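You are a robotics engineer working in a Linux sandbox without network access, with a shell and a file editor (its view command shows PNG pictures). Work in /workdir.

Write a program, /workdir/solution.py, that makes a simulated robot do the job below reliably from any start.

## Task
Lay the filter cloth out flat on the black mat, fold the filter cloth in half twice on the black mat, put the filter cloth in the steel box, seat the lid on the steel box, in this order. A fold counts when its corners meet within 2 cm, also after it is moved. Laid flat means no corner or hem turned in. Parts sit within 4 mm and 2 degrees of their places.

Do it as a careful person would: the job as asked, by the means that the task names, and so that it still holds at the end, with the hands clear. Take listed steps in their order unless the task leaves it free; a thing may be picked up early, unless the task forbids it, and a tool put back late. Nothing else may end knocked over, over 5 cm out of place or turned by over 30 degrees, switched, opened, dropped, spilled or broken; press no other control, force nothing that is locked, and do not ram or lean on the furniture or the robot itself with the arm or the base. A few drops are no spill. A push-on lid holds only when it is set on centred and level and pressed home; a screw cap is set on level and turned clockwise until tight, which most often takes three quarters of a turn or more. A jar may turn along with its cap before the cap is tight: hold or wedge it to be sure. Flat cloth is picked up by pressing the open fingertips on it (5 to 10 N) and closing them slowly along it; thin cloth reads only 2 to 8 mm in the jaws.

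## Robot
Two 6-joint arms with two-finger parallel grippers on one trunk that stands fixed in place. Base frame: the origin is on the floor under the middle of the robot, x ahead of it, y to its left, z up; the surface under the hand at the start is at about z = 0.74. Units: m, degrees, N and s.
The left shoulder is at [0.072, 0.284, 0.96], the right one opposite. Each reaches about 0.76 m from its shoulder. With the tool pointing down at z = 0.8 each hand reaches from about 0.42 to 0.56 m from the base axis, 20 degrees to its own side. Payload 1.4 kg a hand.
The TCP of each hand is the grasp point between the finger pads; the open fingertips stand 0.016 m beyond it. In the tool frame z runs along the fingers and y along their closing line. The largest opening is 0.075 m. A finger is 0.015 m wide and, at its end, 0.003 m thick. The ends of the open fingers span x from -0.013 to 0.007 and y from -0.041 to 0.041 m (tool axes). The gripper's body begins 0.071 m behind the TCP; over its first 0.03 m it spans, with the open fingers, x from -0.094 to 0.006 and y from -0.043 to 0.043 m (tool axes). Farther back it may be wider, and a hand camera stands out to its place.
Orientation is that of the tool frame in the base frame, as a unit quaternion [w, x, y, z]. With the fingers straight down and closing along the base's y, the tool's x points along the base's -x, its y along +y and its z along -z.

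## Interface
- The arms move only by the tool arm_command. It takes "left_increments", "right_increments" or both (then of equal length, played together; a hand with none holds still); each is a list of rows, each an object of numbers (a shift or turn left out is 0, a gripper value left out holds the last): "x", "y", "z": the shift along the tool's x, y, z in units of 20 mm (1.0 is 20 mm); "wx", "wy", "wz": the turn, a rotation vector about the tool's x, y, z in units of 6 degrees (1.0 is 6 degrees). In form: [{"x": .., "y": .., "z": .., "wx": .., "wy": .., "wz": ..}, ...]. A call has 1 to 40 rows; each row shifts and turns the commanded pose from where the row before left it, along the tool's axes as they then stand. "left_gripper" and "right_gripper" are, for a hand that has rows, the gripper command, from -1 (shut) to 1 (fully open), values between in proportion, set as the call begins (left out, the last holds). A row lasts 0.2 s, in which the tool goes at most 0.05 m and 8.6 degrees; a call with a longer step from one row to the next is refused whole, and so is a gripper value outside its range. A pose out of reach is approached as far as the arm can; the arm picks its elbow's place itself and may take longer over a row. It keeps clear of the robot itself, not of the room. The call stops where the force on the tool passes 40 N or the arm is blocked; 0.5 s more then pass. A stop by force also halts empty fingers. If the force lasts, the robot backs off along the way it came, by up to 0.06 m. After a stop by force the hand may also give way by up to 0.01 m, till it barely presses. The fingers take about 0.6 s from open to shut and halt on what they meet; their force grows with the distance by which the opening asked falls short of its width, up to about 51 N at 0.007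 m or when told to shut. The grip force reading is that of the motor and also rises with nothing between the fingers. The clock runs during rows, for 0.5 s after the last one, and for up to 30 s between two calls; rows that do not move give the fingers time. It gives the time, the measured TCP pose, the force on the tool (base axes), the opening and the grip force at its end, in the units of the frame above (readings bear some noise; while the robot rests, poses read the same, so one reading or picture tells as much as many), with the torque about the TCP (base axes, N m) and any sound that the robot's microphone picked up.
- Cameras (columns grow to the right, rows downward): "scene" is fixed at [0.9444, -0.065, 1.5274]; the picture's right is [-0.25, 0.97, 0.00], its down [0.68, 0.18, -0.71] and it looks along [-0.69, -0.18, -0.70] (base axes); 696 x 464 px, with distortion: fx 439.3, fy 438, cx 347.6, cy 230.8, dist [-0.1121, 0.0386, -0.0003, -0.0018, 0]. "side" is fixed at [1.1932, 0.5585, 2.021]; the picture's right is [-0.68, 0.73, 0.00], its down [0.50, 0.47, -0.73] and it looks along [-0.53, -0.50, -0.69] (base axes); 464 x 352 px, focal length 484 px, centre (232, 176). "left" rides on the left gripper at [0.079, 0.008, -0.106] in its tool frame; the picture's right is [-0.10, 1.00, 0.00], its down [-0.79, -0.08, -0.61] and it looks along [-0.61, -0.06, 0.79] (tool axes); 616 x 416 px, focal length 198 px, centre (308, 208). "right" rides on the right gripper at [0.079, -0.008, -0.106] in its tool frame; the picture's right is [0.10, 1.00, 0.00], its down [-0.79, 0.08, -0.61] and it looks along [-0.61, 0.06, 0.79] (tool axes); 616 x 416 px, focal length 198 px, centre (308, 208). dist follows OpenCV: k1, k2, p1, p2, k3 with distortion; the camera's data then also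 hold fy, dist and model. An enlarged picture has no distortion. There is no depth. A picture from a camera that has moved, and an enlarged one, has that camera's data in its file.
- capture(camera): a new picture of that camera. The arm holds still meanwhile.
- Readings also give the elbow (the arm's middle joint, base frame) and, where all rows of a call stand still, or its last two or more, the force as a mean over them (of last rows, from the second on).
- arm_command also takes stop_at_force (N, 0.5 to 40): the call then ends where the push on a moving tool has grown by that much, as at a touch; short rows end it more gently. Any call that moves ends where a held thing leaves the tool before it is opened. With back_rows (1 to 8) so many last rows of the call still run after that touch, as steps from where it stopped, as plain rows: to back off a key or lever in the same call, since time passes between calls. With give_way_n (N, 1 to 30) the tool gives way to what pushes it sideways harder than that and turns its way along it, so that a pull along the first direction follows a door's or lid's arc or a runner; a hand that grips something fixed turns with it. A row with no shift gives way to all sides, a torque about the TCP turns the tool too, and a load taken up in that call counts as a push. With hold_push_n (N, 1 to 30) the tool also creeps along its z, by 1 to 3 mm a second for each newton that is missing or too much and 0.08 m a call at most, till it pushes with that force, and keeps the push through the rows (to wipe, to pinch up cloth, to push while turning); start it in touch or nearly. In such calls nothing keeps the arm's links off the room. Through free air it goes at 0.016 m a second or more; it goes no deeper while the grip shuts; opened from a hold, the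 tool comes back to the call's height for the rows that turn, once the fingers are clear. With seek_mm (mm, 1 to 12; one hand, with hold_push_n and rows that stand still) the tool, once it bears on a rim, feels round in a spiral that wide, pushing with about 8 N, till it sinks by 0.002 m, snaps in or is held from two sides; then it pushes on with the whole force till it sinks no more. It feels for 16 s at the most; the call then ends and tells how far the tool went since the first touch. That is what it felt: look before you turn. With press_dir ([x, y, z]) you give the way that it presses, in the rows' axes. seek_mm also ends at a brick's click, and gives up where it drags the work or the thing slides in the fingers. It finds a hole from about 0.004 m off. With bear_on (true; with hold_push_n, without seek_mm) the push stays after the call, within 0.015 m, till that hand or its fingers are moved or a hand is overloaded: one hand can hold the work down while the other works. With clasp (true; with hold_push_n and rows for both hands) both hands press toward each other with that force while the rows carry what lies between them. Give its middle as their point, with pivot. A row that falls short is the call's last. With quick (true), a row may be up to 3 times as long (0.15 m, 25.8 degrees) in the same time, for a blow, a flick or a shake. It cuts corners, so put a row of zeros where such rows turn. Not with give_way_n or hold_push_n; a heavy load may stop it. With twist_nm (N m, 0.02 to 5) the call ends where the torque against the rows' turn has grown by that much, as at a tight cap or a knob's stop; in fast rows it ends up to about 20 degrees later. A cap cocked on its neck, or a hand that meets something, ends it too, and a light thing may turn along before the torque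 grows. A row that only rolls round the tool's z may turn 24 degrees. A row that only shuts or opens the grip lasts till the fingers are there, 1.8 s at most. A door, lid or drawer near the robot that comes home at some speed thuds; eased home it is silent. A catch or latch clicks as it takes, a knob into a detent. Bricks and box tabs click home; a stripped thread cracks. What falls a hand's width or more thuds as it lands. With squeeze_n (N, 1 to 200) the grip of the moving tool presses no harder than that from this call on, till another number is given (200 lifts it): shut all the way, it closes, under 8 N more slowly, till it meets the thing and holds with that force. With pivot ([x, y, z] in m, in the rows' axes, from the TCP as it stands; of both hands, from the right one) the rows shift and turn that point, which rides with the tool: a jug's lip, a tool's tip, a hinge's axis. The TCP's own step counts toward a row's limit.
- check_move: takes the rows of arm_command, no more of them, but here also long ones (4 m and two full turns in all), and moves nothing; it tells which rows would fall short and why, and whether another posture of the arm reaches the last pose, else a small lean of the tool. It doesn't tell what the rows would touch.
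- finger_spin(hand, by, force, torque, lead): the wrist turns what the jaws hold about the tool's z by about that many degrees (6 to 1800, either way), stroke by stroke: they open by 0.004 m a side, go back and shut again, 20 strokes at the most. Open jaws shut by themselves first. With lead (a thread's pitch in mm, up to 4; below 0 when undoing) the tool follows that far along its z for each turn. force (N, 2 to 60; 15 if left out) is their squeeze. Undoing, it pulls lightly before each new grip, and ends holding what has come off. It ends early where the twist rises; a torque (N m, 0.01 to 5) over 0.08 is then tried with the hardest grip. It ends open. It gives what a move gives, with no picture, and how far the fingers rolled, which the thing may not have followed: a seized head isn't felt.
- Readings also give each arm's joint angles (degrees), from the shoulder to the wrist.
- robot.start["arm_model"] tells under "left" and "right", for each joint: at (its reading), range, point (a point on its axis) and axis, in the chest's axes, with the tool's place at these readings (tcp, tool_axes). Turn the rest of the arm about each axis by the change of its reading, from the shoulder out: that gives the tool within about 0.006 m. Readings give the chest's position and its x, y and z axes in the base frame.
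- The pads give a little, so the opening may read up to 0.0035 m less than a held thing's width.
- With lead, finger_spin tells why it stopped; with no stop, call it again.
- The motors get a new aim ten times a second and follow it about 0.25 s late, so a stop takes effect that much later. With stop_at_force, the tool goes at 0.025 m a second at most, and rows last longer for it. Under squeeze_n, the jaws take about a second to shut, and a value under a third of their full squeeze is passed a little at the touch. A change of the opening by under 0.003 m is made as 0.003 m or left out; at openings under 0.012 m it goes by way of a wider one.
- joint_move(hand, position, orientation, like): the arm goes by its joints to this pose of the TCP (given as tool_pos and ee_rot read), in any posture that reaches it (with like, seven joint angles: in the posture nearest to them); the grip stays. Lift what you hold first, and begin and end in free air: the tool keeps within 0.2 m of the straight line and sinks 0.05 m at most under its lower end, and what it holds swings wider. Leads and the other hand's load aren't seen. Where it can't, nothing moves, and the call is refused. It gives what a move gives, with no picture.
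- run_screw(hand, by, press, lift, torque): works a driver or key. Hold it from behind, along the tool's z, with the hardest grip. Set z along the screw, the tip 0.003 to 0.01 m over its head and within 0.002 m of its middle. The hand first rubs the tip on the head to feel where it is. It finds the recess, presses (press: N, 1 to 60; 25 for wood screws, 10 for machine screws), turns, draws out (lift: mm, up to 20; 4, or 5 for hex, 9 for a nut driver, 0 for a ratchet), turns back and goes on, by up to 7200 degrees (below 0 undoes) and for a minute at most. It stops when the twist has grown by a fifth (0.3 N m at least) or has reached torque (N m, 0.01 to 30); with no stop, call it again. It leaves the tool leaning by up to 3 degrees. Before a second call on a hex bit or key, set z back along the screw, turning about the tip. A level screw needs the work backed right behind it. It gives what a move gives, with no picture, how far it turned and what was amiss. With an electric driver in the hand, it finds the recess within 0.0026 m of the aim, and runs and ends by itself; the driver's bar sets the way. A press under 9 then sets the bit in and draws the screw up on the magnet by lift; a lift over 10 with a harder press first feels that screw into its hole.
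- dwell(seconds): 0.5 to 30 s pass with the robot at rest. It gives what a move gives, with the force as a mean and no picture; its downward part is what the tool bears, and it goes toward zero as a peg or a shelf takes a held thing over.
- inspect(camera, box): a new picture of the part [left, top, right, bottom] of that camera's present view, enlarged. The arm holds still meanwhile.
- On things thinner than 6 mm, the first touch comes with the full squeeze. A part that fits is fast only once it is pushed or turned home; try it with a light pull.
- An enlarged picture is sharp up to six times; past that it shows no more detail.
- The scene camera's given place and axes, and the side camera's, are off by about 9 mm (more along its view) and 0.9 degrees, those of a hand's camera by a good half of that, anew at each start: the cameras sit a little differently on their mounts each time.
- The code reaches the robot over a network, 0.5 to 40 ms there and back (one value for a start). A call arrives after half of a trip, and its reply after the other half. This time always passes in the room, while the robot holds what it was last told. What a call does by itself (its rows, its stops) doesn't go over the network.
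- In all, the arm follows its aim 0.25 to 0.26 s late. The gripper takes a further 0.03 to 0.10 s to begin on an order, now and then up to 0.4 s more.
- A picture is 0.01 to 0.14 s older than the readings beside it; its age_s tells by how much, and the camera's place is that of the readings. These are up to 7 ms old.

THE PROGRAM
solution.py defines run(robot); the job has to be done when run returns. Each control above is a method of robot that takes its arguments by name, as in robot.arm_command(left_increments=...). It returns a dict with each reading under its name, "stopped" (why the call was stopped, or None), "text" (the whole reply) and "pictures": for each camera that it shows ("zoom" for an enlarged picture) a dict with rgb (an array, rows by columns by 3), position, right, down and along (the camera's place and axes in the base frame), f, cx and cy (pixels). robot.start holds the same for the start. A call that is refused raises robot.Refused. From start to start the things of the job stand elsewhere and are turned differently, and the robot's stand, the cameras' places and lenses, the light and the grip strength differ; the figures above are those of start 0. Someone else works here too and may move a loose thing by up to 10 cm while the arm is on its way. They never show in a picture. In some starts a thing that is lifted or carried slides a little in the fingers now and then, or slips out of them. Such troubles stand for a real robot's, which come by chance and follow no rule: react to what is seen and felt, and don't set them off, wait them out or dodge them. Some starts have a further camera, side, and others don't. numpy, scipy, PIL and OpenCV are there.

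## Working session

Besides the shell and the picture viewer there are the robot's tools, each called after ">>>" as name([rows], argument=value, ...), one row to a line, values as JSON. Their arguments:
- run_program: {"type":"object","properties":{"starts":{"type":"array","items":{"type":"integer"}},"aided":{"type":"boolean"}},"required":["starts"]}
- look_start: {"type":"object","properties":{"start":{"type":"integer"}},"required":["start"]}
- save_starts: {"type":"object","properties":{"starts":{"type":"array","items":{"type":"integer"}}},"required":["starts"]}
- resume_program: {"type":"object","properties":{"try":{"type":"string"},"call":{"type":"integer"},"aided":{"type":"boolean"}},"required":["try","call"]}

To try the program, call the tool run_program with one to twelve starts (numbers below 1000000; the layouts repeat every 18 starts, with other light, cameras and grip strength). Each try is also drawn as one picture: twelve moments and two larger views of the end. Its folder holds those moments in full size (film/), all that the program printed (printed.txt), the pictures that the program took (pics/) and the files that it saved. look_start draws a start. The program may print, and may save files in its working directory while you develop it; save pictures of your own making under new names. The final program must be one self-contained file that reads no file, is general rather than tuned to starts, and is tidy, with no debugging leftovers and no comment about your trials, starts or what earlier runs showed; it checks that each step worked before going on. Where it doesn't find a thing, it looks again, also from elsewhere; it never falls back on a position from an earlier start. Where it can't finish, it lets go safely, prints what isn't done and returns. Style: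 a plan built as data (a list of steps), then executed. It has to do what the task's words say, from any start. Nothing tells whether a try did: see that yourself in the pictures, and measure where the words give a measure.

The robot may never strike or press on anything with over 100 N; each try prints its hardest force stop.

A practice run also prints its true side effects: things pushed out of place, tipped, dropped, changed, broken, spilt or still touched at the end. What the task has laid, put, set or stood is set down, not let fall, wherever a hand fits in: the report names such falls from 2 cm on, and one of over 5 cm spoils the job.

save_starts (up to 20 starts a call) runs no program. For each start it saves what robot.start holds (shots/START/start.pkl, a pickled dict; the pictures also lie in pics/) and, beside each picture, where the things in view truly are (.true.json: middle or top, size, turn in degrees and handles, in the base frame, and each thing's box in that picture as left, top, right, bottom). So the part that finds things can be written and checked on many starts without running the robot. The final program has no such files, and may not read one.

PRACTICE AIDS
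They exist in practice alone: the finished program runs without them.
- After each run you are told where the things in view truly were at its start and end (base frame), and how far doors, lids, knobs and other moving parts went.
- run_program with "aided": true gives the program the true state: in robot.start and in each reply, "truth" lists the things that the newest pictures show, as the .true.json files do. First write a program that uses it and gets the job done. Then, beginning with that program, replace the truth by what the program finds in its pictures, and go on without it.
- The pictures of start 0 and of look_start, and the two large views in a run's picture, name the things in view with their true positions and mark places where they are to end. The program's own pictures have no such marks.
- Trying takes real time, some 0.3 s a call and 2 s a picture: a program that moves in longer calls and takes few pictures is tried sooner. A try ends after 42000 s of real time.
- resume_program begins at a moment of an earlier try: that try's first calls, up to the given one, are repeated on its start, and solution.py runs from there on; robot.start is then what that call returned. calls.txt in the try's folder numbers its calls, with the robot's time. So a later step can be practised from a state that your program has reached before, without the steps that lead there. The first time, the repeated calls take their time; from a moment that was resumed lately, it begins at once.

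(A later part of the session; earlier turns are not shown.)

```bash
cd /workdir && cat src/a_geometry.py src/d_motion.py
```

```text
"""Spread a filter cloth on the mat, fold it twice, box it and seat the lid.

Lengths are in metres and angles in radians. Places are held in the mat frame:
the origin is on the floor under the mat's middle, x points to the wall, y to the left.
"""
import re
from collections import Counter, namedtuple
from contextlib import suppress
from functools import cached_property
from itertools import permutations

import cv2
import numpy as np
from scipy.interpolate import interp1d
from scipy.ndimage import gaussian_filter1d, map_coordinates, minimum_filter1d
from scipy.optimize import least_squares
from scipy.spatial.transform import Rotation

rad = np.radians
norm = np.linalg.norm

MAT_Z = 0.742
MAT_HALF = np.array([0.215, 0.200])
TABLE_SIDES = np.array([0.364, 0.455, 0.245, 0.465])
SIDE_NORMALS = np.array([[1., 0, 0], [0, 1, 0], [-1, 0, 0], [0, -1, 0]])
UP = np.array([0., 0, 1])


class Failed(Exception):
    """A step cannot be finished."""


# ---------------------------------------------------------------- geometry

def turn(vector):
    return cv2.Rodrigues(np.asarray(vector, float))[0]


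def turn_vector(matrix):
    return Rotation.from_matrix(matrix).as_rotvec()


def about_z(angle):
    return turn([0, 0, angle])


def unit(vector):
    vector = np.asarray(vector, float)
    return vector / np.maximum(norm(vector, axis=-1, keepdims=True), 1e-12)


def heading(vector):
    return np.arctan2(vector[1], vector[0])


def direction(angle):
    return np.array([np.cos(angle), np.sin(angle)])


def left_of(vector):
    return np.stack([-vector[..., 1], vector[..., 0]], -1)


def wrap(angle, period=2 * np.pi):
    return (angle + period / 2) % period - period / 2


def at(xy, height=0.0):
    """The point at this height over the mat's surface."""
    return np.array([xy[0], xy[1], MAT_Z + height])


class Square:
    """A square block: its middle, the heading of one side, half its side, and the height and slope of its top."""

    def __init__(self, middle, yaw, half, height=0.0, slope=(0.0, 0.0)):
        self.middle, self.yaw, self.half, self.height = np.array(middle[:2]), wrap(yaw, np.pi / 2), half, height
        self.slope = np.array(slope)

    def top(self, xy):
        """The points of its top's plane over these places."""
        return np.concatenate([xy, MAT_Z + self.height + (xy - self.middle) @ self.slope[:, None]], -1)

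    def local(self, points):
        return (np.asarray(points)[..., :2] - self.middle) @ about_z(self.yaw)[:2, :2]

    def corners(self):
        return self.middle + self.half * np.array([[1, 1], [-1, 1], [-1, -1], [1, -1]]) @ about_z(-self.yaw)[:2, :2]

    def outside(self, points):
        """How far the points lie outside the square, seen from above; negative inside."""
        beyond = np.abs(self.local(points)) - self.half
        return norm(np.maximum(beyond, 0), axis=-1) + np.minimum(beyond.max(-1), 0)

    def gaps(self, balls):
        """How far each ball (x, y, z, radius) is from the walls."""
        return np.hypot(self.outside(balls), np.maximum(balls[:, 2] - MAT_Z - self.height, 0)) - balls[:, 3]


# ---------------------------------------------------------------- arm kinematics

SHOULDER_OFFSET, UPPER_ARM, FOREARM, FOREARM_BEND, WRIST_LINK = 0.02, 0.264, 0.25224, rad(13.76), 0.074
WRIST_TO_TCP = np.array([0.044, 0, 0.1663])
TCP_TO_TIP = np.array([-0.001, 0, 0.0185])
FINGERS_DOWN = np.diag([-1., 1, -1])
JOINT_LOW = rad([-140, -80, 26, -84, -80, -113])
JOINT_HIGH = rad([140, 112, 168, 84, 80, 113])


def chain(q):
    """Elbow, wrist pitch joint, wrist centre, TCP and tool axes, from the arm's foot."""
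    swing = about_z(q[0])
    elbow = np.array([SHOULDER_OFFSET + UPPER_ARM * np.sin(q[1]), 0, UPPER_ARM * np.cos(q[1])])
    slope = q[1] + q[2] - FOREARM_BEND
    joint = elbow + FOREARM * np.array([np.sin(slope), 0, np.cos(slope)])
    pitch = swing @ turn([0, q[1] + q[2] + q[3] - np.pi, 0])
    axes = pitch @ turn([q[4], 0, 0]) @ about_z(q[5]) @ FINGERS_DOWN
    wrist = swing @ joint - WRIST_LINK * pitch[:, 2]
    return swing @ elbow, swing @ joint, wrist, wrist + axes @ WRIST_TO_TCP, axes


def solve_chain(tcp, axes):
    """Joint angles for a TCP pose; the elbow angle goes negative where it is too far."""
    wrist = tcp - axes @ WRIST_TO_TCP
    swing = heading(wrist)
    local = about_z(-swing) @ axes @ FINGERS_DOWN
    pitch = np.arctan2(local[0, 2], local[2, 2])
    side = -np.arcsin(np.clip(local[1, 2], -1, 1))
    roll = np.arctan2(local[1, 0], local[1, 1])
    out = np.hypot(*wrist[:2]) + WRIST_LINK * np.sin(pitch) - SHOULDER_OFFSET
    high = wrist[2] + WRIST_LINK * np.cos(pitch)
    cosine = (out ** 2 + high ** 2 - UPPER_ARM ** 2 - FOREARM ** 2) / (2 * UPPER_ARM * FOREARM)
    bend = np.arccos(np.clip(cosine, -1, 1))
    lift = np.arctan2(out, high) - np.arctan2(FOREARM * np.sin(bend), UPPER_ARM + FOREARM * np.cos(bend))
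    elbow = bend + FOREARM_BEND - max(cosine - 1, 0)
    return np.array([swing, lift, elbow, pitch + np.pi - lift - elbow, side, roll])


def stiction(q):
    """How far each joint trails its aim; the shoulder's friction grows with its load."""
    return rad([0.44, max(0.85 + 0.9 * np.sin(q[1]), 0.6), 1.1, 1.25, 1.05, 0.95])


def joint_room(q):
    """The smallest distance of any joint from the end of its working range."""
    return min((q - JOINT_LOW).min(), (JOINT_HIGH - q).min())


# ---------------------------------------------------------------- motion

JOINT_SIGNS = {'left': np.array([-1, 1, 1, 1, 1, 1]), 'right': np.array([1, 1, 1, 1, -1, -1])}
JOINT_STIFFNESS = np.array([80., 80, 80, 10, 10, 10])
JOINT_EASE = np.array([1, 1, 1, 0.5, 0.3, 0.3])
OPEN = 0.075
ROW_TIME = 0.2
GRIPPER_BALLS = np.array([[-0.044, 0, -0.12, 0.04], [-0.066, 0, -0.085, 0.045], [-0.022, 0, -0.085, 0.045],
                          [0.04, 0, -0.105, 0.014], [0.085, 0, -0.112, 0.021], [-0.02, 0, -0.045, 0.032],
                          [-0.008, 0, -0.015, 0.02], [-0.003, 0, 0.005, 0.012]])
PLATE = np.array([[-0.09, -0.432, 0.795], [0.161, 0.432, 0.858]])
PLATE_MARGINS = np.array([0.017, 0.015, 0.017, 0.017, 0.034, 0.035, 0.015, 0.016, 0.038, 0.038, 0.048])
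ARM_GAP = 0.02


def grip_axes(facing, tilt=0.0, tilt_heading=None):
    """Tool axes with the camera looking along facing, and the fingers tilted toward tilt_heading."""
    toward = facing if tilt_heading is None else tilt_heading
    return turn(-tilt * np.r_[left_of(direction(toward)), 0]) @ about_z(facing) @ FINGERS_DOWN


def gap_between(balls, others):
    return (norm(balls[:, None, :3] - others[:, :3], axis=2) - balls[:, 3:] - others[:, 3]).min()


def tip_jacobian(q):
    def tip(angles):
        tcp, axes = chain(angles)[3:]
        return tcp + axes @ TCP_TO_TIP
    return np.array([(tip(q + 1e-4 * e) - tip(q)) / 1e-4 for e in np.eye(6)]).T


class Hand:
    """One arm, addressed by the true pose of the point between its fingertips."""

    def __init__(self, name, survey, start, obstacles):
        self.name, self.survey, self.obstacles = name, survey, obstacles
        self.read(start)
        self.aim = self.q.copy()
        self.goal = self.q.copy()
        self.load, self.support, self.burden = np.zeros(6), np.zeros(6), 0.0
        self.opening, self.astray = OPEN, False

    def read(self, reply):
        angles = np.array(reply[self.name + '_joint angles'])[[0, 1, 3, 4, 5, 6]]
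        self.q = rad(angles - [0, 0, 0, 0, 90, 0]) * JOINT_SIGNS[self.name]
        self.width = reply[self.name + '_grip_width']
        self.force = self.survey.stand()[1] @ reply[self.name + '_wrist_force']

    @property
    def foot(self):
        return self.survey.foot_pose(self.name)[0]

    def pose(self, q=None):
        tcp, axes = self.survey.tool_pose(self.name, self.q if q is None else q)
        return tcp + axes @ TCP_TO_TIP, axes

    @property
    def tip(self):
        return self.pose()[0]

    def joints(self, tip, axes):
        return self.survey.joints_for(self.name, tip - axes @ TCP_TO_TIP, axes)

    def crowding(self, q):
        """How far each part of the hand intrudes on the room kept round the robot, the table and the things on it."""
        balls = self.balls(q)[-11:]
        shift, swing = self.survey.stand()
        centres = (balls[:, :3] - shift) @ swing
        gaps = [norm(centres - np.clip(centres, *PLATE), axis=1) - balls[:, 3] - PLATE_MARGINS,
                norm(balls[3:, :2] - self.foot[:2], axis=1) - balls[3:, 3] - 0.07,
                balls[:-3, 2] - balls[:-3, 3] - MAT_Z - 0.015]
        gaps += [thing.gaps(balls[:-2]) - 0.013 for thing in self.obstacles.values()]
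        return np.maximum(-np.concatenate(gaps), 0)

    def can_take(self, q, intrusion=0.0):
        return joint_room(q) > rad(2) and self.crowding(q).max() <= intrusion

    def reach(self, tip, axes, guess=None, hinge=None):
        """Joint angles that put the fingertips there, the axes turned as little as need be, and that about the hinge."""
        def misfit(q):
            place, actual = self.pose(q)
            error = turn_vector(actual @ axes.T)
            error = error if hinge is None else error - 0.7 * (error @ hinge) * hinge
            return np.r_[(place - tip) / 0.0005, error / rad(10), self.crowding(q) / 0.001]

        low, high = JOINT_LOW + rad(2), JOINT_HIGH - rad(2)
        q = self.joints(tip, axes)
        guess = q if guess is None else guess
        if self.can_take(q) and abs(q[5] - guess[5]) < np.pi:
            return q
        return least_squares(misfit, np.clip(guess, low + 0.01, high - 0.01), bounds=(low, high), ftol=1e-3,
                             max_nfev=60).x

    def shifted(self, q, tip):
        """Joint angles near these that bring the fingertips to this place nearby."""
        for _ in range(3):
            slopes = self.survey.foot_pose(self.name)[1] @ tip_jacobian(q) * JOINT_EASE
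            step = slopes.T @ np.linalg.solve(slopes @ slopes.T + 1e-4 * np.eye(3), tip - self.pose(q)[0])
            q = np.clip(q + JOINT_EASE * step, JOINT_LOW - rad(2), JOINT_HIGH + rad(2))
        return q

    def outward(self, xy):
        return heading(np.asarray(xy)[:2] - self.foot[:2])

    def balls(self, q=None):
        """Balls (x, y, z, radius) that cover the arm; the last eight are the hand."""
        q = (self.q if q is None else q) + self.survey.x[self.survey.part[self.name]][:6]
        elbow, joint, wrist, tcp, axes = chain(q)
        motor = wrist + 0.055 * np.cross(about_z(q[0])[:, 1], unit(joint - wrist))
        centres = np.vstack([np.linspace(0 * elbow, elbow, 6), np.linspace(elbow, joint, 6), wrist, motor,
                             tcp + GRIPPER_BALLS[:, :3] @ axes.T])
        foot, lean = self.survey.foot_pose(self.name)
        return np.c_[foot + centres @ lean.T, np.r_[np.full(14, 0.042), GRIPPER_BALLS[:, 3]]]

    def fingers(self, q, opening):
        """Balls that cover the fingers at this opening."""
        tip, axes = self.pose(q)
        return np.array([np.r_[tip + axes @ [x, side * (opening / 2 + y), z], radius] for side in (1, -1)
                         for x, y, z, radius in ((0, 0, -0.006, 0.008), (-0.004, 0.002, -0.024, 0.012),
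                                                 (-0.01, 0.004, -0.045, 0.018))])

    def bearing(self, force, q=None):
        """The joint offsets with which the fingertips exert this force."""
        return tip_jacobian(self.q if q is None else q).T @ (self.survey.stand()[1].T @ force) / JOINT_STIFFNESS

    def aims_along(self, path, load):
        """Joint aims that make the sticking joints follow the path, bear the hand's burden and end with this load."""
        usual = stiction(self.q)
        lead = np.clip(self.aim - self.q - self.load - self.support, -1.8 * usual, 1.8 * usual)
        ways = first_ways = np.sign(lead)
        surplus = np.maximum(np.abs(lead) - usual, -rad(0.15)) * (np.abs(lead) > 0.6 * usual) * (not self.load.any())
        driven, last, aims = np.zeros(6, bool), self.q, []
        for k, q in enumerate(path):
            moves, presses = np.abs(q - last) > rad(0.1), np.abs(load) > 0.5 * usual
            ways = np.where(presses, np.sign(load), np.where(moves, np.sign(q - last), ways))
            driven, last = driven | moves | presses, np.where(moves, q, last)
            kept = (ways == first_ways) * (np.abs(q - self.q) < rad(15)) * ~presses
            lead = lead + driven * np.clip(ways * (stiction(q) + kept * surplus) - lead, -rad(1.6), rad(1.6))
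            share = min((k + 1) / max(len(path) - 1, 1), 1)
            self.support = self.bearing(self.burden * UP, q) if self.burden else np.zeros(6)
            aims.append(q + lead + self.support + self.load + share * (load - self.load))
        return aims


def row_between(before, after):
    """The row that leads from one set of joint angles to another."""
    (tcp, axes), (next_tcp, next_axes) = chain(before)[3:], chain(after)[3:]
    numbers = np.r_[axes.T @ (next_tcp - tcp) / 0.02, turn_vector(axes.T @ next_axes) / rad(6)]
    return dict(zip(('x', 'y', 'z', 'wx', 'wy', 'wz'), numbers.tolist()))


def row_length(before, after):
    """That row's share of the longest step allowed."""
    numbers = list(row_between(before, after).values())
    return max(norm(numbers[:3]) * 0.02 / 0.049, norm(numbers[3:]) * 6 / 8.4)


def short_steps(before, after):
    """The way between two sets of joint angles for each hand, cut into steps that a row can make."""
    parts = int(np.ceil(max(row_length(a, b) for a, b in zip(before, after))))
    if parts <= 1:
        return [after]
    stops = np.linspace(before, after, parts + 1)
    return [step for a, b in zip(stops, stops[1:]) for step in short_steps(a, b)]


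def paced(path):
    """The path (steps by hands by joints), slowed where it is fast and eased in and out."""
    lengths = np.array([max(max(row_length(a, b) for a, b in zip(before, after)), np.abs(after - before).max() / rad(13))
                        for before, after in zip(path, path[1:])])
    gone = np.cumsum(lengths) - lengths / 2
    allowed = np.minimum(np.sqrt(0.04 + np.minimum(0.5 * gone, 0.22 * (lengths.sum() - gone))), 0.86)
    times = np.r_[0, np.cumsum(np.maximum(lengths / allowed, 1))]
    return interp1d(times, path, axis=0)(np.linspace(0, times[-1], int(np.ceil(times[-1] - 0.01)) + 1))


class Rig:
    """Both arms and all cameras."""

    def __init__(self, robot, survey):
        self.robot, self.survey, self.obstacles, self.time = robot, survey, {}, 0.0
        self.left, self.right = self.hands = [Hand(name, survey, robot.start, self.obstacles) for name in HANDS]

    def other(self, hand):
        return self.right if hand is self.left else self.left

    def hidden(self, view):
        """Where the robot may stand between the camera and the table."""
        mask = np.uint8(~view.clear_of_gripper())
        shift, swing = self.survey.stand()
        plate = np.array([[x, y, z] for x in np.linspace(*PLATE[:, 0], 3) for y in np.linspace(*PLATE[:, 1], 9)
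                          for z in PLATE[:, 2]]) @ swing.T + shift
        plate = plate[(plate - view.place) @ view.axes[:, 2] > 0.05]
        if len(plate):
            cv2.fillConvexPoly(mask, cv2.convexHull(np.int32(view.project(plate))), 1)
        for hand in self.hands:
            for ball in hand.balls()[:0 if hand.name == view.camera else None]:
                depth = (ball[:3] - view.place) @ view.axes[:, 2]
                if depth > 0.1:
                    radius = (ball[3] + 0.022) * view.focal[0] * norm(ball[:3] - view.place) / depth ** 2
                    cv2.circle(mask, tuple(int(n) for n in view.project(ball[:3])), int(radius), 1, -1)
        return mask > 0

    def read(self, reply):
        for hand in self.hands:
            hand.read(reply)
        self.time = reply['time_s']
        return reply

    def anchor(self, hand):
        """Make the pose where the hand is its commanded pose, which is unknown after a row fell short."""
        q = hand.q.copy()
        tcp, axes = chain(q)[3:]
        angles = np.degrees(q * JOINT_SIGNS[hand.name]) + [0, 0, 0, 0, 90, 0]
        with suppress(self.robot.Refused):
            self.read(self.robot.joint_move(hand=hand.name, position=(self.survey.foot[hand.name] + tcp).tolist(),
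                                            orientation=np.roll(Rotation.from_matrix(axes).as_quat(), 1).tolist(),
                                            like=np.insert(angles, 2, 0).tolist()))
            hand.aim, hand.astray = q, False
        note('anchor', hand.name, not hand.astray)

    def command(self, steps, **arguments):
        """One call that leads the hands' aims through these steps; its reply, and the number of rows that ran."""
        for hand, aims in steps.items():
            arguments[hand.name + '_increments'] = [row_between(a, b) for a, b in zip([hand.aim] + aims, aims)]
        reply = self.read(self.robot.arm_command(**arguments))
        short = dict(re.findall(r'(\w+) hand out of reach.*?row (\d+)', reply['text'])) if len(steps) == 2 else {}
        count = min([len(aims)] + [int(row) for row in short.values()])
        for hand, aims in steps.items():
            hand.aim, hand.astray = aims[count - 1], hand.astray or hand.name in short
            if reply['stopped']:
                hand.aim, hand.goal, hand.astray = hand.q.copy(), hand.q.copy(), False
                hand.load, hand.support = np.zeros(6), np.zeros(6)
            if hand.astray and hand.tip[2] > MAT_Z + 0.025:
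                self.anchor(hand)
        return reply, count

    def set_jaws(self, openings):
        for hand, opening in openings.items():
            hand.opening = opening
        return {hand.name + '_gripper': float(2 * opening / OPEN - 1) for hand, opening in openings.items()}

    def play(self, paths, openings=None, loads=None, **options):
        """Run joint paths of equal length; False if the robot stopped short of their end."""
        hands, aims = list(paths), []
        path = paced(np.stack([[hand.q] + list(paths[hand]) for hand in hands], 1))
        for k, hand in enumerate(hands):
            load = (loads or {}).get(hand, np.zeros(6))
            aims.append(hand.aims_along(list(path[1:, k]) + [path[-1, k]], load))
            hand.goal, hand.load = path[-1, k], load
        steps = [np.array([hand.aim for hand in hands])]
        for step in np.stack(aims, 1):
            steps += short_steps(steps[-1], step)
        steps, jaws, setbacks = steps[1:], self.set_jaws(openings or {}), 0
        while steps:
            chunk = (short_steps(np.array([hand.aim for hand in hands]), steps[0]) + steps[1:])
            reply, count = self.command({hand: [step[k] for step in chunk[:40]] for k, hand in enumerate(hands)},
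                                        **jaws, **options)
            setbacks += count < len(chunk[:40])
            if reply['stopped'] or 'meet the other arm' in reply['text'] or setbacks > 3:
                return False
            steps, jaws = chunk[count:], {}
        return True

    def skirt(self, before, after, depth=3):
        """The step from one set of joint angles to the next, with more stops where it would cut close by something."""
        middle = {hand: (before[hand] + q) / 2 for hand, q in after.items()}
        cutting = [hand for hand, q in middle.items() if hand.crowding(q).max() > 0.007]
        if not cutting or not depth:
            return [after]
        for hand in cutting:
            place = (hand.pose(before[hand])[0] + hand.pose(after[hand])[0]) / 2
            middle[hand] = hand.reach(place, hand.pose(middle[hand])[1], middle[hand])
        if any(hand.crowding(middle[hand]).max() > 0.007 for hand in cutting):
            return [after]
        return self.skirt(before, middle, depth - 1) + self.skirt(middle, after, depth - 1)

    def trace(self, routes, speed, rows=1, arcs=False):
        """Joint paths that lead the fingertips in step through lists of joint angles, straight or round the shoulder."""
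        steps = [{hand: hand.q for hand in routes}]
        stops = {hand: [(hand.pose(q)[0], q) for q in [hand.q] + route] for hand, route in routes.items()}
        for k in range(len(next(iter(routes.values())))):
            legs = {hand: stop[k] + stop[k + 1] for hand, stop in stops.items()}
            count = max(max(norm(end - tip) / (speed * ROW_TIME), np.abs(end_q - q).max() / rad(12))
                        for tip, q, end, end_q in legs.values())
            for share in np.linspace(0, 1, max(int(np.ceil(count)), rows) + 1)[1:]:
                step = {}
                for hand, (tip, q, end, end_q) in legs.items():
                    place = tip + share * (end - tip)
                    if arcs:
                        radii = norm(np.array([tip, end])[:, :2] - hand.foot[:2], axis=1)
                        place[:2] = hand.foot[:2] + np.interp(share, [0, 1], radii) * direction(hand.outward(place))
                    step[hand] = hand.shifted(q + share * (end_q - q), place)
                    if share < 1 and hand.crowding(step[hand]).max() > 0.003:
                        step[hand] = hand.reach(place, hand.pose(step[hand])[1], step[hand])
                steps += self.skirt(steps[-1], step)
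        return {hand: [step[hand] for step in steps[1:]] for hand in routes}

    def line(self, routes, speed=0.2, rows=1, **extras):
        return self.play(self.trace(routes, speed, rows), **extras)

    def swing(self, goals, **extras):
        """Go to these joint angles by the shortest way."""
        count = int(max(np.abs(q - hand.q).max() / rad(12) for hand, q in goals.items())) + 2
        return self.play({hand: np.linspace(hand.q, q, count)[1:] for hand, q in goals.items()}, **extras)

    def travel(self, goals, **extras):
        """Go through free air to these joint angles, one hand waiting for the other where they would meet."""
        paths = self.trace({hand: [q] for hand, q in goals.items()}, 0.25, arcs=True)
        count = len(next(iter(paths.values())))
        balls = [[hand.balls(q) for q in [hand.q] + paths.get(hand, [hand.q] * count)] for hand in self.hands]

        def steps(wait):
            return np.clip(np.arange(count + abs(wait) + 1)[:, None] - np.maximum([wait, -wait], 0), 0, count)

        def gap(wait):
            return min(gap_between(balls[0][i], balls[1][j]) for i, j in steps(wait))

        wait = max((0, -count // 2, count // 2, -count, count), key=lambda wait: min(gap(wait), ARM_GAP))
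        return self.play({hand: [([hand.q] + paths[hand])[k] for k in ks[1:]]
                          for hand, ks in zip(self.hands, steps(wait).T) if hand in goals}, **extras)

    def settle(self, hands, within=0.003, tries=2):
        """Nudge the joints until the fingertips rest where they were last sent."""
        for _ in range(tries):
            astray = [hand for hand in hands if norm(hand.tip - hand.pose(hand.goal)[0]) > within]
            if astray:
                self.play({hand: [hand.goal] for hand in astray})

    def grip(self, openings, rows=2, **options):
        """Set the fingers' openings while the arms keep their aim."""
        self.command({hand: [hand.aim] * rows for hand in openings}, **self.set_jaws(openings), **options)

    def rest(self, seconds):
        self.read(self.robot.dwell(seconds=seconds))

    def look(self, camera):
        """A new picture; that of a hand camera is fitted to the mat."""
        for pause in (0, 1.0):
            if pause:
                self.rest(pause)
            view = self.survey.view(camera, self.robot.capture(camera=camera)['pictures'][camera])
            view.registered = camera not in HANDS or self.survey.register(view)
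            if view.registered:
                break
        view.hidden = self.hidden(view)
        return view

    def glance(self, hand):
        """A new picture of a hand's camera, placed by the arm's readings alone."""
        return self.survey.view(hand.name, self.robot.capture(camera=hand.name)['pictures'][hand.name])

    def zoom(self, view, points, margin=0.0):
        """An enlarged picture, from where the view was taken, of the part round these points."""
        spots = np.array([point + margin * np.array([x, y, 0]) for point in points for x in (-1, 1) for y in (-1, 1)])
        pixels, size = view.project(spots), np.array(view.rgb.shape[1::-1])
        span = size * np.clip((np.ptp(pixels, axis=0) / size).max(), 1 / 6, 1)
        corner = np.clip((pixels.min(0) + pixels.max(0) - span) / 2, 0, size - span)
        box = [int(n) for n in np.r_[corner, corner + span]]
        close = self.survey.view(view.camera, self.robot.inspect(camera=view.camera, box=box)['pictures']['zoom'])
        close.place, close.axes = view.place, view.axes
        close.hidden = self.hidden(close)
        return close

    def fixed_views(self, points, margin=0.0):
        """Enlarged pictures of these points from the cameras that stand in the room."""
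        return [self.zoom(self.survey.view(*start), points, margin) for start in self.survey.fixed.items()]

    def close_views(self, hands, points, margin):
        """Enlarged pictures of these points from the cameras in the room and those of these hands."""
        return self.fixed_views(points, margin) + [self.zoom(self.look(hand.name), points, margin) for hand in hands]
```

```bash
cd /workdir && cat src/g_cloth_hands.py src/f_cloth_vision.py
```

```text
# ---------------------------------------------------------------- handling the cloth

CLOTH_SIDE = 0.318
LAYER = 0.002
SCOOP_OPENINGS = {1: 0.038, 2: 0.042, 4: 0.05}
SCOOP_MARGIN = 0.006
SCOOP_DEPTH = {1: 0.018, 2: 0.016, 4: 0.02}
SCOOP_LEANS = {1: rad(3.2), 2: rad(5.5), 4: rad(12)}
SWEEP_LEAN = rad(7)
JAW_SPEED = 0.026
PRESS_FORCE = 2.0
HOVER = 0.09
HOLDING = 0.0011


def side_of(hand):
    return 1 if hand.name == 'left' else -1


def upright(hand, tip, facing=None, tilt=0.0):
    """Joint angles for this place with the fingers pointing down as nearly as they can, facing so or as now."""
    way = hand.outward(tip)
    roll = np.clip(hand.q[5] if facing is None else facing - way, JOINT_LOW[5], JOINT_HIGH[5])
    guess = np.r_[hand.joints(tip, grip_axes(way, tilt))[:5], roll]
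    return hand.reach(tip, grip_axes(way + roll, tilt, way), guess, np.r_[left_of(direction(way)), 0])


def watch_pose(hand, xy):
    """A pose high by the shoulder from which the hand's camera sees this place clear of the fingers."""
    way, far = hand.outward(xy), norm(xy - hand.foot[:2])
    tilt = np.clip(np.arctan2(far - 0.13, 0.45) - rad(8), rad(12), rad(45))
    return upright(hand, at(hand.foot[:2] + 0.24 * direction(way), 0.33), way, tilt)


def park_pose(hand):
    """A pose off to the arm's own side, out of the other's way and of the cameras' view."""
    way = hand.outward((0, 0)) / 4 + side_of(hand) * rad(55)
    return upright(hand, at(hand.foot[:2] + 0.27 * direction(way), 0.3), way, rad(20))


def tipped(toward, angle):
    """The turn that tips this level direction downward."""
    return turn(np.r_[left_of(toward), 0] * angle)


class Scoop:
    """A grasp in which one finger holds the cloth down and the other sweeps a corner over the mat up against it."""

    press, sweep_lean = 2.0, SWEEP_LEAN

    def __init__(self, hand, xy, bisector, layers, swing, side, least_tilt, steeper=0.0):
        self.hand, self.xy, self.bisector, self.layers = hand, xy, bisector, layers
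        self.style, self.opening = (swing, side, least_tilt), SCOOP_OPENINGS[layers]
        self.inward = direction(heading(bisector) + swing)
        self.facing = hand.outward(xy) + wrap(heading(self.inward) + side * np.pi / 2 - hand.outward(xy))
        self.lean = SCOOP_LEANS[layers] + steeper
        self.place()
        for self.tilt in np.arange(least_tilt, rad(43), rad(2)):
            self.axes = grip_axes(self.facing, self.tilt)
            self.q = hand.joints(at(self.middle), self.leaning(0))
            self.possible = hand.can_take(self.q)
            if self.possible:
                break
        fingers = hand.fingers(self.q, self.opening)
        self.possible = self.possible and all(thing.gaps(fingers).min() > 0.004 for thing in hand.obstacles.values())
        self.balls = hand.balls(self.q)
        self.cost = (self.tilt / rad(30)) ** 2 + (swing / rad(25)) ** 2

    def place(self):
        """Set where the open fingers come down, and where they meet."""
        self.middle = (self.xy + self.inward * (self.opening / 2 - SCOOP_MARGIN)
                       + self.opening / 2 * (self.bisector - self.inward * (self.inward @ self.bisector)))
        self.pinch = self.middle + self.opening / 2 * self.inward

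    def leaning(self, shut):
        """Axes that keep the outer finger on the mat when the jaws are so far shut."""
        return tipped(self.inward, -self.lean - self.sweep_lean * shut ** 2) @ self.axes

    def pose(self, height, xy=None, shut=0.0):
        tip = at(self.middle if xy is None else xy, height + 0.005 * np.sin(self.tilt) + self.layers * LAYER / 4)
        return self.hand.reach(tip, self.leaning(shut), self.q, self.axes[:, 1])

    def sighted(self, view, within):
        """Where a view from close by shows the place to be taken; None if it is not there."""
        outline = cloth_outline([view])
        if not len(outline.points):
            return None
        corners = [corner.xy for corner in outline.corners if corner.inward @ self.bisector > 0.3]
        places = sorted(corners, key=lambda xy: norm(xy - self.xy)) + [outline.points[outline.nearest(self.xy)]]
        return next((xy for xy in places if norm(xy - self.xy) < within), None)

    def aimed(self, view, within, steeper):
        xy = self.sighted(view, within)
        return None if xy is None else type(self)(self.hand, xy, self.bisector, self.layers, *self.style, steeper)

    def miss(self):
        return self.hand.tip[:2] - self.middle

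    def amiss(self, rig):
        return not -0.007 < self.miss() @ self.inward < 0.004 or norm(self.miss()) > 0.008

    def hem(self, toward):
        """The heading of the corner's hem that runs more nearly that way."""
        angle = wrap(heading(toward) - heading(self.bisector))
        return heading(toward) - angle + np.copysign(np.pi / 4, angle)

    def carrying(self, hem, yaw, over, bend):
        """Axes that keep a line of this heading level, the cloth yawed, turned over about it and bent at the tips."""
        body = left_of(direction(hem)) * np.sign(left_of(direction(hem)) @ self.bisector)
        return about_z(yaw) @ tipped(body, over) @ tipped(self.inward, bend - np.pi / 2) @ self.axes


class LineScoop(Scoop):
    """A scoop of the cloth's edge where a printed line ends, the bisector running along that line."""

    between = (-0.008, 0.012)

    def sighted(self, view, within):
        outline = cloth_outline([view])
        xy = outline.crossing(self.xy, self.bisector) if len(outline.points) else None
        return xy if xy is not None and norm(xy - self.xy) < within else None

    def amiss(self, rig):
        """Whether the fingertips, where they have come down, are off the edge or off the line between them."""
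        across, tip = left_of(self.bisector), self.hand.tip
        view = rig.glance(self.hand)
        line = printed_line([view], tip[:2], self.bisector, self.between, tip[2] - MAT_Z + (self.layers - 1) * LAYER, 0.009)
        note('   line', self.hand.name[0], None if line is None else np.array([(line - self.xy) @ across, (tip[:2] - line) @ across]))
        if line is not None:
            self.xy = self.xy + ((line - self.xy) @ across) * across
            self.place()
        return not -0.007 < self.miss() @ self.bisector < 0.004 or abs(self.miss() @ across) > 0.0015


class LinePinch(LineScoop):
    """A grasp in which both fingers press on the cloth, either side of a printed line, and gather it up between them."""

    press, sweep_lean, between = 5.0, 0.0, (0.0, 0.02)

    def place(self):
        self.middle = self.pinch = self.xy + 0.016 * self.bisector
        self.lean, self.opening = 0.0, 0.03


def scoop_options(hand, corner, layers=1, tilts=(0,), swings=(0, 15, -15, 30, -30), kind=Scoop):
    """The scoops of this corner that the hand can make, the easiest first."""
    options = [kind(hand, corner.xy, corner.inward, layers, rad(swing), side, rad(tilt))
               for swing in swings for side in (1, -1) for tilt in tilts]
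    return sorted((scoop for scoop in options if scoop.possible), key=lambda scoop: scoop.cost)


def touch_down(rig, scoops):
    """Set the open fingertips on their places, again where they miss."""
    rig.line({s.hand: [s.pose(0.024)] for s in scoops}, rows=3)
    astray, leads = scoops, dict.fromkeys(scoops, 0.0)
    for left in range(3 if isinstance(scoops[0], LineScoop) else 1, -1, -1):
        rig.line({s.hand: [s.pose(0.009, s.middle + leads[s])] for s in astray}, rows=2)
        rig.line({s.hand: [s.pose(-0.003, s.middle + leads[s])] for s in astray}, speed=0.03,
                 loads={s.hand: s.hand.bearing(-s.press * UP) for s in astray})
        note(' miss', *[np.array([s.miss() @ s.bisector, s.miss() @ left_of(s.bisector)]) for s in astray])
        astray = [s for s in astray if s.amiss(rig)]
        if not left or not astray:
            break
        leads = {s: leads[s] - 0.7 * s.miss() for s in astray}
        rig.line({s.hand: [s.pose(0.02, s.middle + leads[s])] for s in astray}, rows=2)


def sweep(rig, scoops):
    """Shut the jaws slowly while each hand follows the place where its fingers are to meet."""
    closed = JAW_SPEED * ROW_TIME * np.arange(1, max(s.opening for s in scoops) / JAW_SPEED / ROW_TIME + 1)
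    paths = {s.hand: [s.pose(-0.003, s.hand.tip[:2] + shut * (s.pinch - s.hand.tip[:2]), shut)
                      for shut in np.minimum(closed / s.opening, 1)] for s in scoops}
    rig.play(paths, openings=dict.fromkeys(paths, 0.0), loads={hand: hand.load for hand in paths}, squeeze_n=30)
    if max(hand.width for hand in paths) > 0.006:
        rig.rest(0.5)
    note('  swept', *[f'w{s.hand.width * 1e4:.0f} lag {(s.pinch - s.hand.tip[:2]) @ s.inward * 1e3:.0f} z{(s.hand.tip[2] - MAT_Z) * 1e3:.1f}' for s in scoops])
    for scoop in scoops:
        scoop.pinch = scoop.hand.tip[:2]
    rig.line({s.hand: [s.pose(0.012, s.pinch, 1)] for s in scoops}, speed=0.1)


def take(rig, scoops, within=0.025):
    """Look closely, set the open fingers down and sweep the cloth up; the scoops as made, or None."""
    made = {scoop.hand: scoop for scoop in scoops}
    idle = {hand: park_pose(hand) for hand in rig.hands if hand not in made}
    for tried in range(3):
        if not rig.travel({s.hand: s.pose(HOVER) for s in scoops} | idle, openings={s.hand: s.opening for s in scoops}):
            return None
        idle = {}
        scoops = [s.aimed(rig.look(s.hand.name), within + 0.01 * tried, rad(3) * tried) for s in scoops]
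        if None in scoops:
            note('aim failed')
            return None
        made.update({s.hand: s for s in scoops})
        touch_down(rig, scoops)
        note(*[f'press {s.hand.name[0]} {(s.xy * 1e3).round()} in {np.degrees(heading(s.inward)):.0f} face {np.degrees(s.facing):.0f} tilt {np.degrees(s.tilt):.0f} z{(s.hand.tip[2] - MAT_Z) * 1e3:.0f} off {s.miss() @ s.bisector * 1e3:.0f},{s.miss() @ left_of(s.bisector) * 1e3:.0f} F{s.hand.force[2]:.0f} |' for s in scoops])
        sweep(rig, scoops)
        stage('held', scoops)
        scoops = [s for s in scoops if s.hand.width < HOLDING]
        if not scoops:
            return list(made.values())
        rig.line({s.hand: [s.pose(0.008, s.xy + SCOOP_DEPTH[s.layers] * s.bisector, 1)] for s in scoops}, speed=0.05)
        let_go(rig, [scoop.hand for scoop in scoops])
    return None


def let_go(rig, hands, opening=0.018):
    """Open the fingers a little and draw them back off the cloth."""
    rig.grip(dict.fromkeys(hands, opening), rows=2)
    routes = {}
    for hand in hands:
        tip, axes = hand.pose()
        routes[hand] = [hand.reach(tip - back * axes[:, 2] + up * UP, axes, hand.q)
                        for back, up in ((0.024, 0.006), (0.04, 0.03))]
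    rig.line(routes, speed=0.12)


def pinch_anywhere(rig, outline):
    """Pinch the cloth up where it is deepest and a hand gets at it; that hand, or None."""
    depth = cv2.distanceTransform(np.uint8(outline.mask), cv2.DIST_L2, 3)[::12, ::12]
    cells = np.argwhere(depth > 8)
    for xy in TABLE_GRID.place(12 * cells[np.argsort(-depth[tuple(cells.T)])])[:80]:
        hand = min(rig.hands, key=lambda hand: norm(xy - hand.foot[:2]))
        low, high = (upright(hand, at(xy, height), hand.outward(xy)) for height in (0.002, 0.12))
        clear = all(thing.gaps(hand.fingers(low, 0.04)).min() > 0.006 for thing in rig.obstacles.values())
        if clear and not rig.obstacles['lid'].outside(xy) < 0 and norm(hand.pose(low)[0] - at(xy)) < 0.006:
            rig.travel({hand: high, rig.other(hand): park_pose(rig.other(hand))}, openings={hand: 0.04})
            rig.line({hand: [upright(hand, at(xy, 0.03))]}, speed=0.12)
            rig.line({hand: [low]}, speed=0.03, loads={hand: hand.bearing(-PRESS_FORCE * UP, low)})
            rig.grip({hand: 0.0}, rows=9, squeeze_n=30)
            rig.line({hand: [high]}, speed=0.12)
            return hand if hand.width > HOLDING else None
    return None


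def put_down(rig):
    """Lower whatever the hands still hold to just over the mat, and let it go."""
    for hand in rig.hands:
        if hand.opening == 0 and hand.width > HOLDING and hand.tip[2] > MAT_Z + 0.04:
            side = side_of(hand)
            place = np.clip(hand.tip[:2] * [1, side], [-0.12, 0.08], [0.05, 0.14]) * [1, side]
            rig.line({hand: [upright(hand, at(place, 0.015))]}, speed=0.15)
        if hand.opening == 0:
            let_go(rig, [hand], 0.03)


# ---------------------------------------------------------------- seeing the cloth

TABLE_GRID = Grid((-0.30, -0.47), (0.37, 0.50), 0.001)


def disc(radius):
    return cv2.getStructuringElement(cv2.MORPH_ELLIPSE, (2 * radius + 1,) * 2)


def largest_patch(mask):
    """The outline of the mask's largest patch as (row, column) cells, and the patch with its holes filled."""
    outlines = cv2.findContours(np.uint8(mask), cv2.RETR_EXTERNAL, cv2.CHAIN_APPROX_NONE)[0]
    filled = np.zeros(mask.shape, np.uint8)
    if not outlines:
        return np.zeros((0, 2)), filled > 0
    outline = max(outlines, key=cv2.contourArea)
    return outline[:, 0, ::-1], cv2.drawContours(filled, [outline], 0, 1, -1) > 0


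def table_pixels(view):
    """Where the view shows the table top or what lies on it."""
    rows, columns = view.rgb.shape[:2]
    pixels = np.stack(np.meshgrid(np.arange(2, columns, 4), np.arange(2, rows, 4)), -1)
    xy = view.on_plane(pixels)[..., :2]
    on_table = (xy @ SIDE_NORMALS[:, :2].T < TABLE_SIDES + [-0.005, 0.03, 0.03, 0]).all(-1)
    return cv2.resize(np.uint8(on_table), (columns, rows), interpolation=cv2.INTER_NEAREST) > 0


def cloth_pixels(view):
    """Where the view shows the cloth: bright, and of a hue that no blend of wood and grey has."""
    logs = np.log(cv2.GaussianBlur(view.rgb.astype(np.float32), (0, 0), 2.0) + 4)
    tint = logs[..., :2] - logs[..., 1:] - view.white
    hue, light = tint[..., 1] - 1.47 * tint[..., 0], view.logs[..., 1]
    usable = table_pixels(view) & (view.rgb[..., 2] < 246)
    plain = usable & (hue < 0.055)
    if plain.sum() > 2000:
        hue = hue - np.median(hue[plain])
    hued = usable & (hue > 0.045) & (tint[..., 1] > 0.08) & ((view.rgb[..., 0] < 248) | (tint[..., 1] < 0.25))
    sure = cv2.erode(np.uint8(hued), disc(4)) > 0
    if sure.sum() < 30:
        return np.zeros(light.shape, bool)
    level = np.percentile(light[sure], 60)
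    dark = plain & (light < level - 0.5) & view.grey() & ~view.hidden
    floor = np.median(light[dark]) + 0.2 if dark.sum() > 2000 else level - 0.7
    core = cv2.morphologyEx(np.uint8(hued & (light > floor)), cv2.MORPH_OPEN, disc(2))
    rim = ((cv2.dilate(core, disc(3)) > 0) & (light > np.maximum(cv2.dilate(light, disc(3)) - 0.42, floor))
           & (view.tint()[..., 0] < 0.14) & (tint[..., 1] > 0.09))
    mask = np.uint8(rim | (cv2.erode(core, disc(3)) > 0))
    return cv2.medianBlur(cv2.morphologyEx(mask, cv2.MORPH_CLOSE, disc(2)), 3) > 0


class Outline:
    """The cloth's outline on the mat's plane, as points a millimetre apart, counter-clockwise."""

    def __init__(self, mask):
        cells, self.mask = largest_patch(mask)
        self.area = self.mask.sum() * TABLE_GRID.step ** 2
        self.points = np.zeros((0, 2))
        if self.area > 5e-4:
            xy = gaussian_filter1d(TABLE_GRID.place(cells), 1.0, axis=0, mode='wrap')
            xy = xy if cv2.contourArea(np.float32(xy), True) > 0 else xy[::-1]
            along = np.r_[0, np.cumsum(norm(np.diff(xy, axis=0), axis=1))]
            self.points = np.stack([np.interp(np.arange(0, along[-1], 0.001), along, c) for c in xy.T], 1)
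            self.middle = TABLE_GRID.place(np.argwhere(self.mask).mean(0))

    def peaks(self, arm, widest):
        """Where the outline, taken at this scale, turns left most sharply."""
        if len(self.points) < 4 * arm:
            return []
        ahead, behind = (unit(np.roll(self.points, -k, 0) - self.points) for k in (arm, -arm))
        angles = np.arctan2((left_of(ahead) * behind).sum(1), (ahead * behind).sum(1)) % (2 * np.pi)
        return np.flatnonzero((angles == minimum_filter1d(angles, arm, mode='wrap')) & (angles < widest))

    @cached_property
    def corners(self):
        """The pointed places of the outline, and the square corners whose tips stand up or are turned in."""
        pointed = [Corner(np.roll(self.points, -k, 0), 4, 32, 0.001) for k in self.peaks(22, rad(135))]
        cropped = [Corner(np.roll(self.points, -k, 0), 26, 70, 0.016) for k in self.peaks(55, rad(120))]
        corners = []
        for corner in sorted(pointed + [c for c in cropped if c.doubt < 6 and c.blunt > 0.003], key=lambda c: c.doubt):
            if all(norm(corner.xy - other.xy) > 0.028 for other in corners):
                corners.append(corner)
        return corners

    def nearest(self, xy):
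        return int(norm(self.points - xy, axis=1).argmin())

    def crossing(self, xy, along):
        """The place nearest to xy where the outline crosses the line through it."""
        aside = np.abs((self.points - xy) @ left_of(along))
        return self.points[(norm(self.points - xy, axis=1) + 10 * aside).argmin()]

    def bulge(self, start, end, skip=0.0):
        """How far the outline strays from the straight line between two of its places, the shorter way round."""
        first, last = sorted((self.nearest(start), self.nearest(end)))
        arc = min(self.points[first:last + 1], np.vstack([self.points[last:], self.points[:first + 1]]), key=len)
        middle = np.minimum(norm(arc - start, axis=1), norm(arc - end, axis=1)) >= skip
        return np.abs((arc[middle] - start) @ left_of(unit(end - start))).max(initial=0)

    def quad(self, ahead):
        """The corners near-left, far-left, far-right and near-right of a four-cornered outline, else None."""
        if len(self.corners) < 4:
            return None
        ways = [a * ahead + b * left_of(ahead) for a, b in ((-1, 1), (1, 1), (1, -1), (-1, -1))]
        quad = [max(self.corners, key=lambda corner: corner.xy @ way) for way in ways]
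        return quad if len(set(quad)) == 4 else None


class Corner:
    """A corner of an outline that starts there: where its sides meet, how much of its tip is missing, how sure it is."""

    def __init__(self, points, first, last, missing):
        sides, anchors, wobble = [], [], 0
        for stretch in (points[first:last], points[-first:-last:-1]):
            anchor, way = stretch.mean(0), np.linalg.svd(stretch - stretch.mean(0))[2][0]
            wobble = max(wobble, np.abs((stretch - anchor) @ left_of(way)).max())
            sides.append(way * np.sign(way @ (stretch[-1] - stretch[0])))
            anchors.append(anchor)
        steps = np.linalg.lstsq(np.transpose([sides[0], -sides[1]]), anchors[1] - anchors[0], rcond=None)[0]
        crossing = anchors[0] + steps[0] * sides[0]
        self.inward = unit(sides[0] + sides[1])
        self.blunt = max(((np.vstack([points[:last], points[-last:]]) - crossing) @ self.inward).min(), 0)
        self.xy = crossing if self.blunt < missing + 0.003 else points[0]
        self.angle = np.arccos(np.clip(sides[0] @ sides[1], -1, 1))
        self.doubt = (((self.angle - np.pi / 2) / rad(12)) ** 2 + (max(self.blunt - missing, 0) / 0.0015) ** 2
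                      + (wobble / 0.0015) ** 2 + missing / 0.008)


def cloth_outline(views):
    """The outline of what some view shows as cloth and no view shows as bare."""
    cloth, bare = False, False
    for view in views:
        pixels, light = cloth_pixels(view), view.logs[..., 1]
        pale = ~pixels & ~view.wood() & (light > (np.median(light[pixels]) - 0.3 if pixels.any() else np.inf))
        unknown = view.hidden | (cv2.dilate(cv2.erode(np.uint8(pale), disc(2)), disc(4)) > 0)
        shown = np.uint8(TABLE_GRID.draw(view, pixels, MAT_Z + 0.001) > 0.5)
        filled = largest_patch(cv2.morphologyEx(shown, cv2.MORPH_CLOSE, disc(9)))[1]
        cloth, bare = cloth | filled, bare | (TABLE_GRID.draw(view, ~unknown, MAT_Z + 0.001) > 0.9) & ~filled
    return Outline(cv2.morphologyEx(np.uint8(cloth & ~bare), cv2.MORPH_OPEN, disc(1)))


def printed_line(views, xy, along, stretch, height, reach):
    """The point abreast of xy on the line that is printed along this stretch from it; None if none shows."""
    across = np.arange(-reach - 0.006, reach + 0.006, 0.0005)
    spots = xy + np.linspace(*stretch, 17)[:, None, None] * along + across[:, None] * left_of(along)
    offsets = []
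    for view in views:
        pixels = view.project(np.dstack([spots, np.full(spots.shape[:2], MAT_Z + height)]))
        if view.inside(pixels).all() and not view.sample(np.uint8(view.hidden), pixels).any():
            blue = gaussian_filter1d(view.sample(view.logs[..., 2] - view.logs[..., 0], pixels).mean(0), 2)
            dip = np.minimum(blue[:-24], blue[24:]) - blue[12:-12]
            offsets += [across[12 + dip.argmax()]] if dip.max() > 0.012 else []
    return xy + np.median(offsets) * left_of(along) if offsets else None
```

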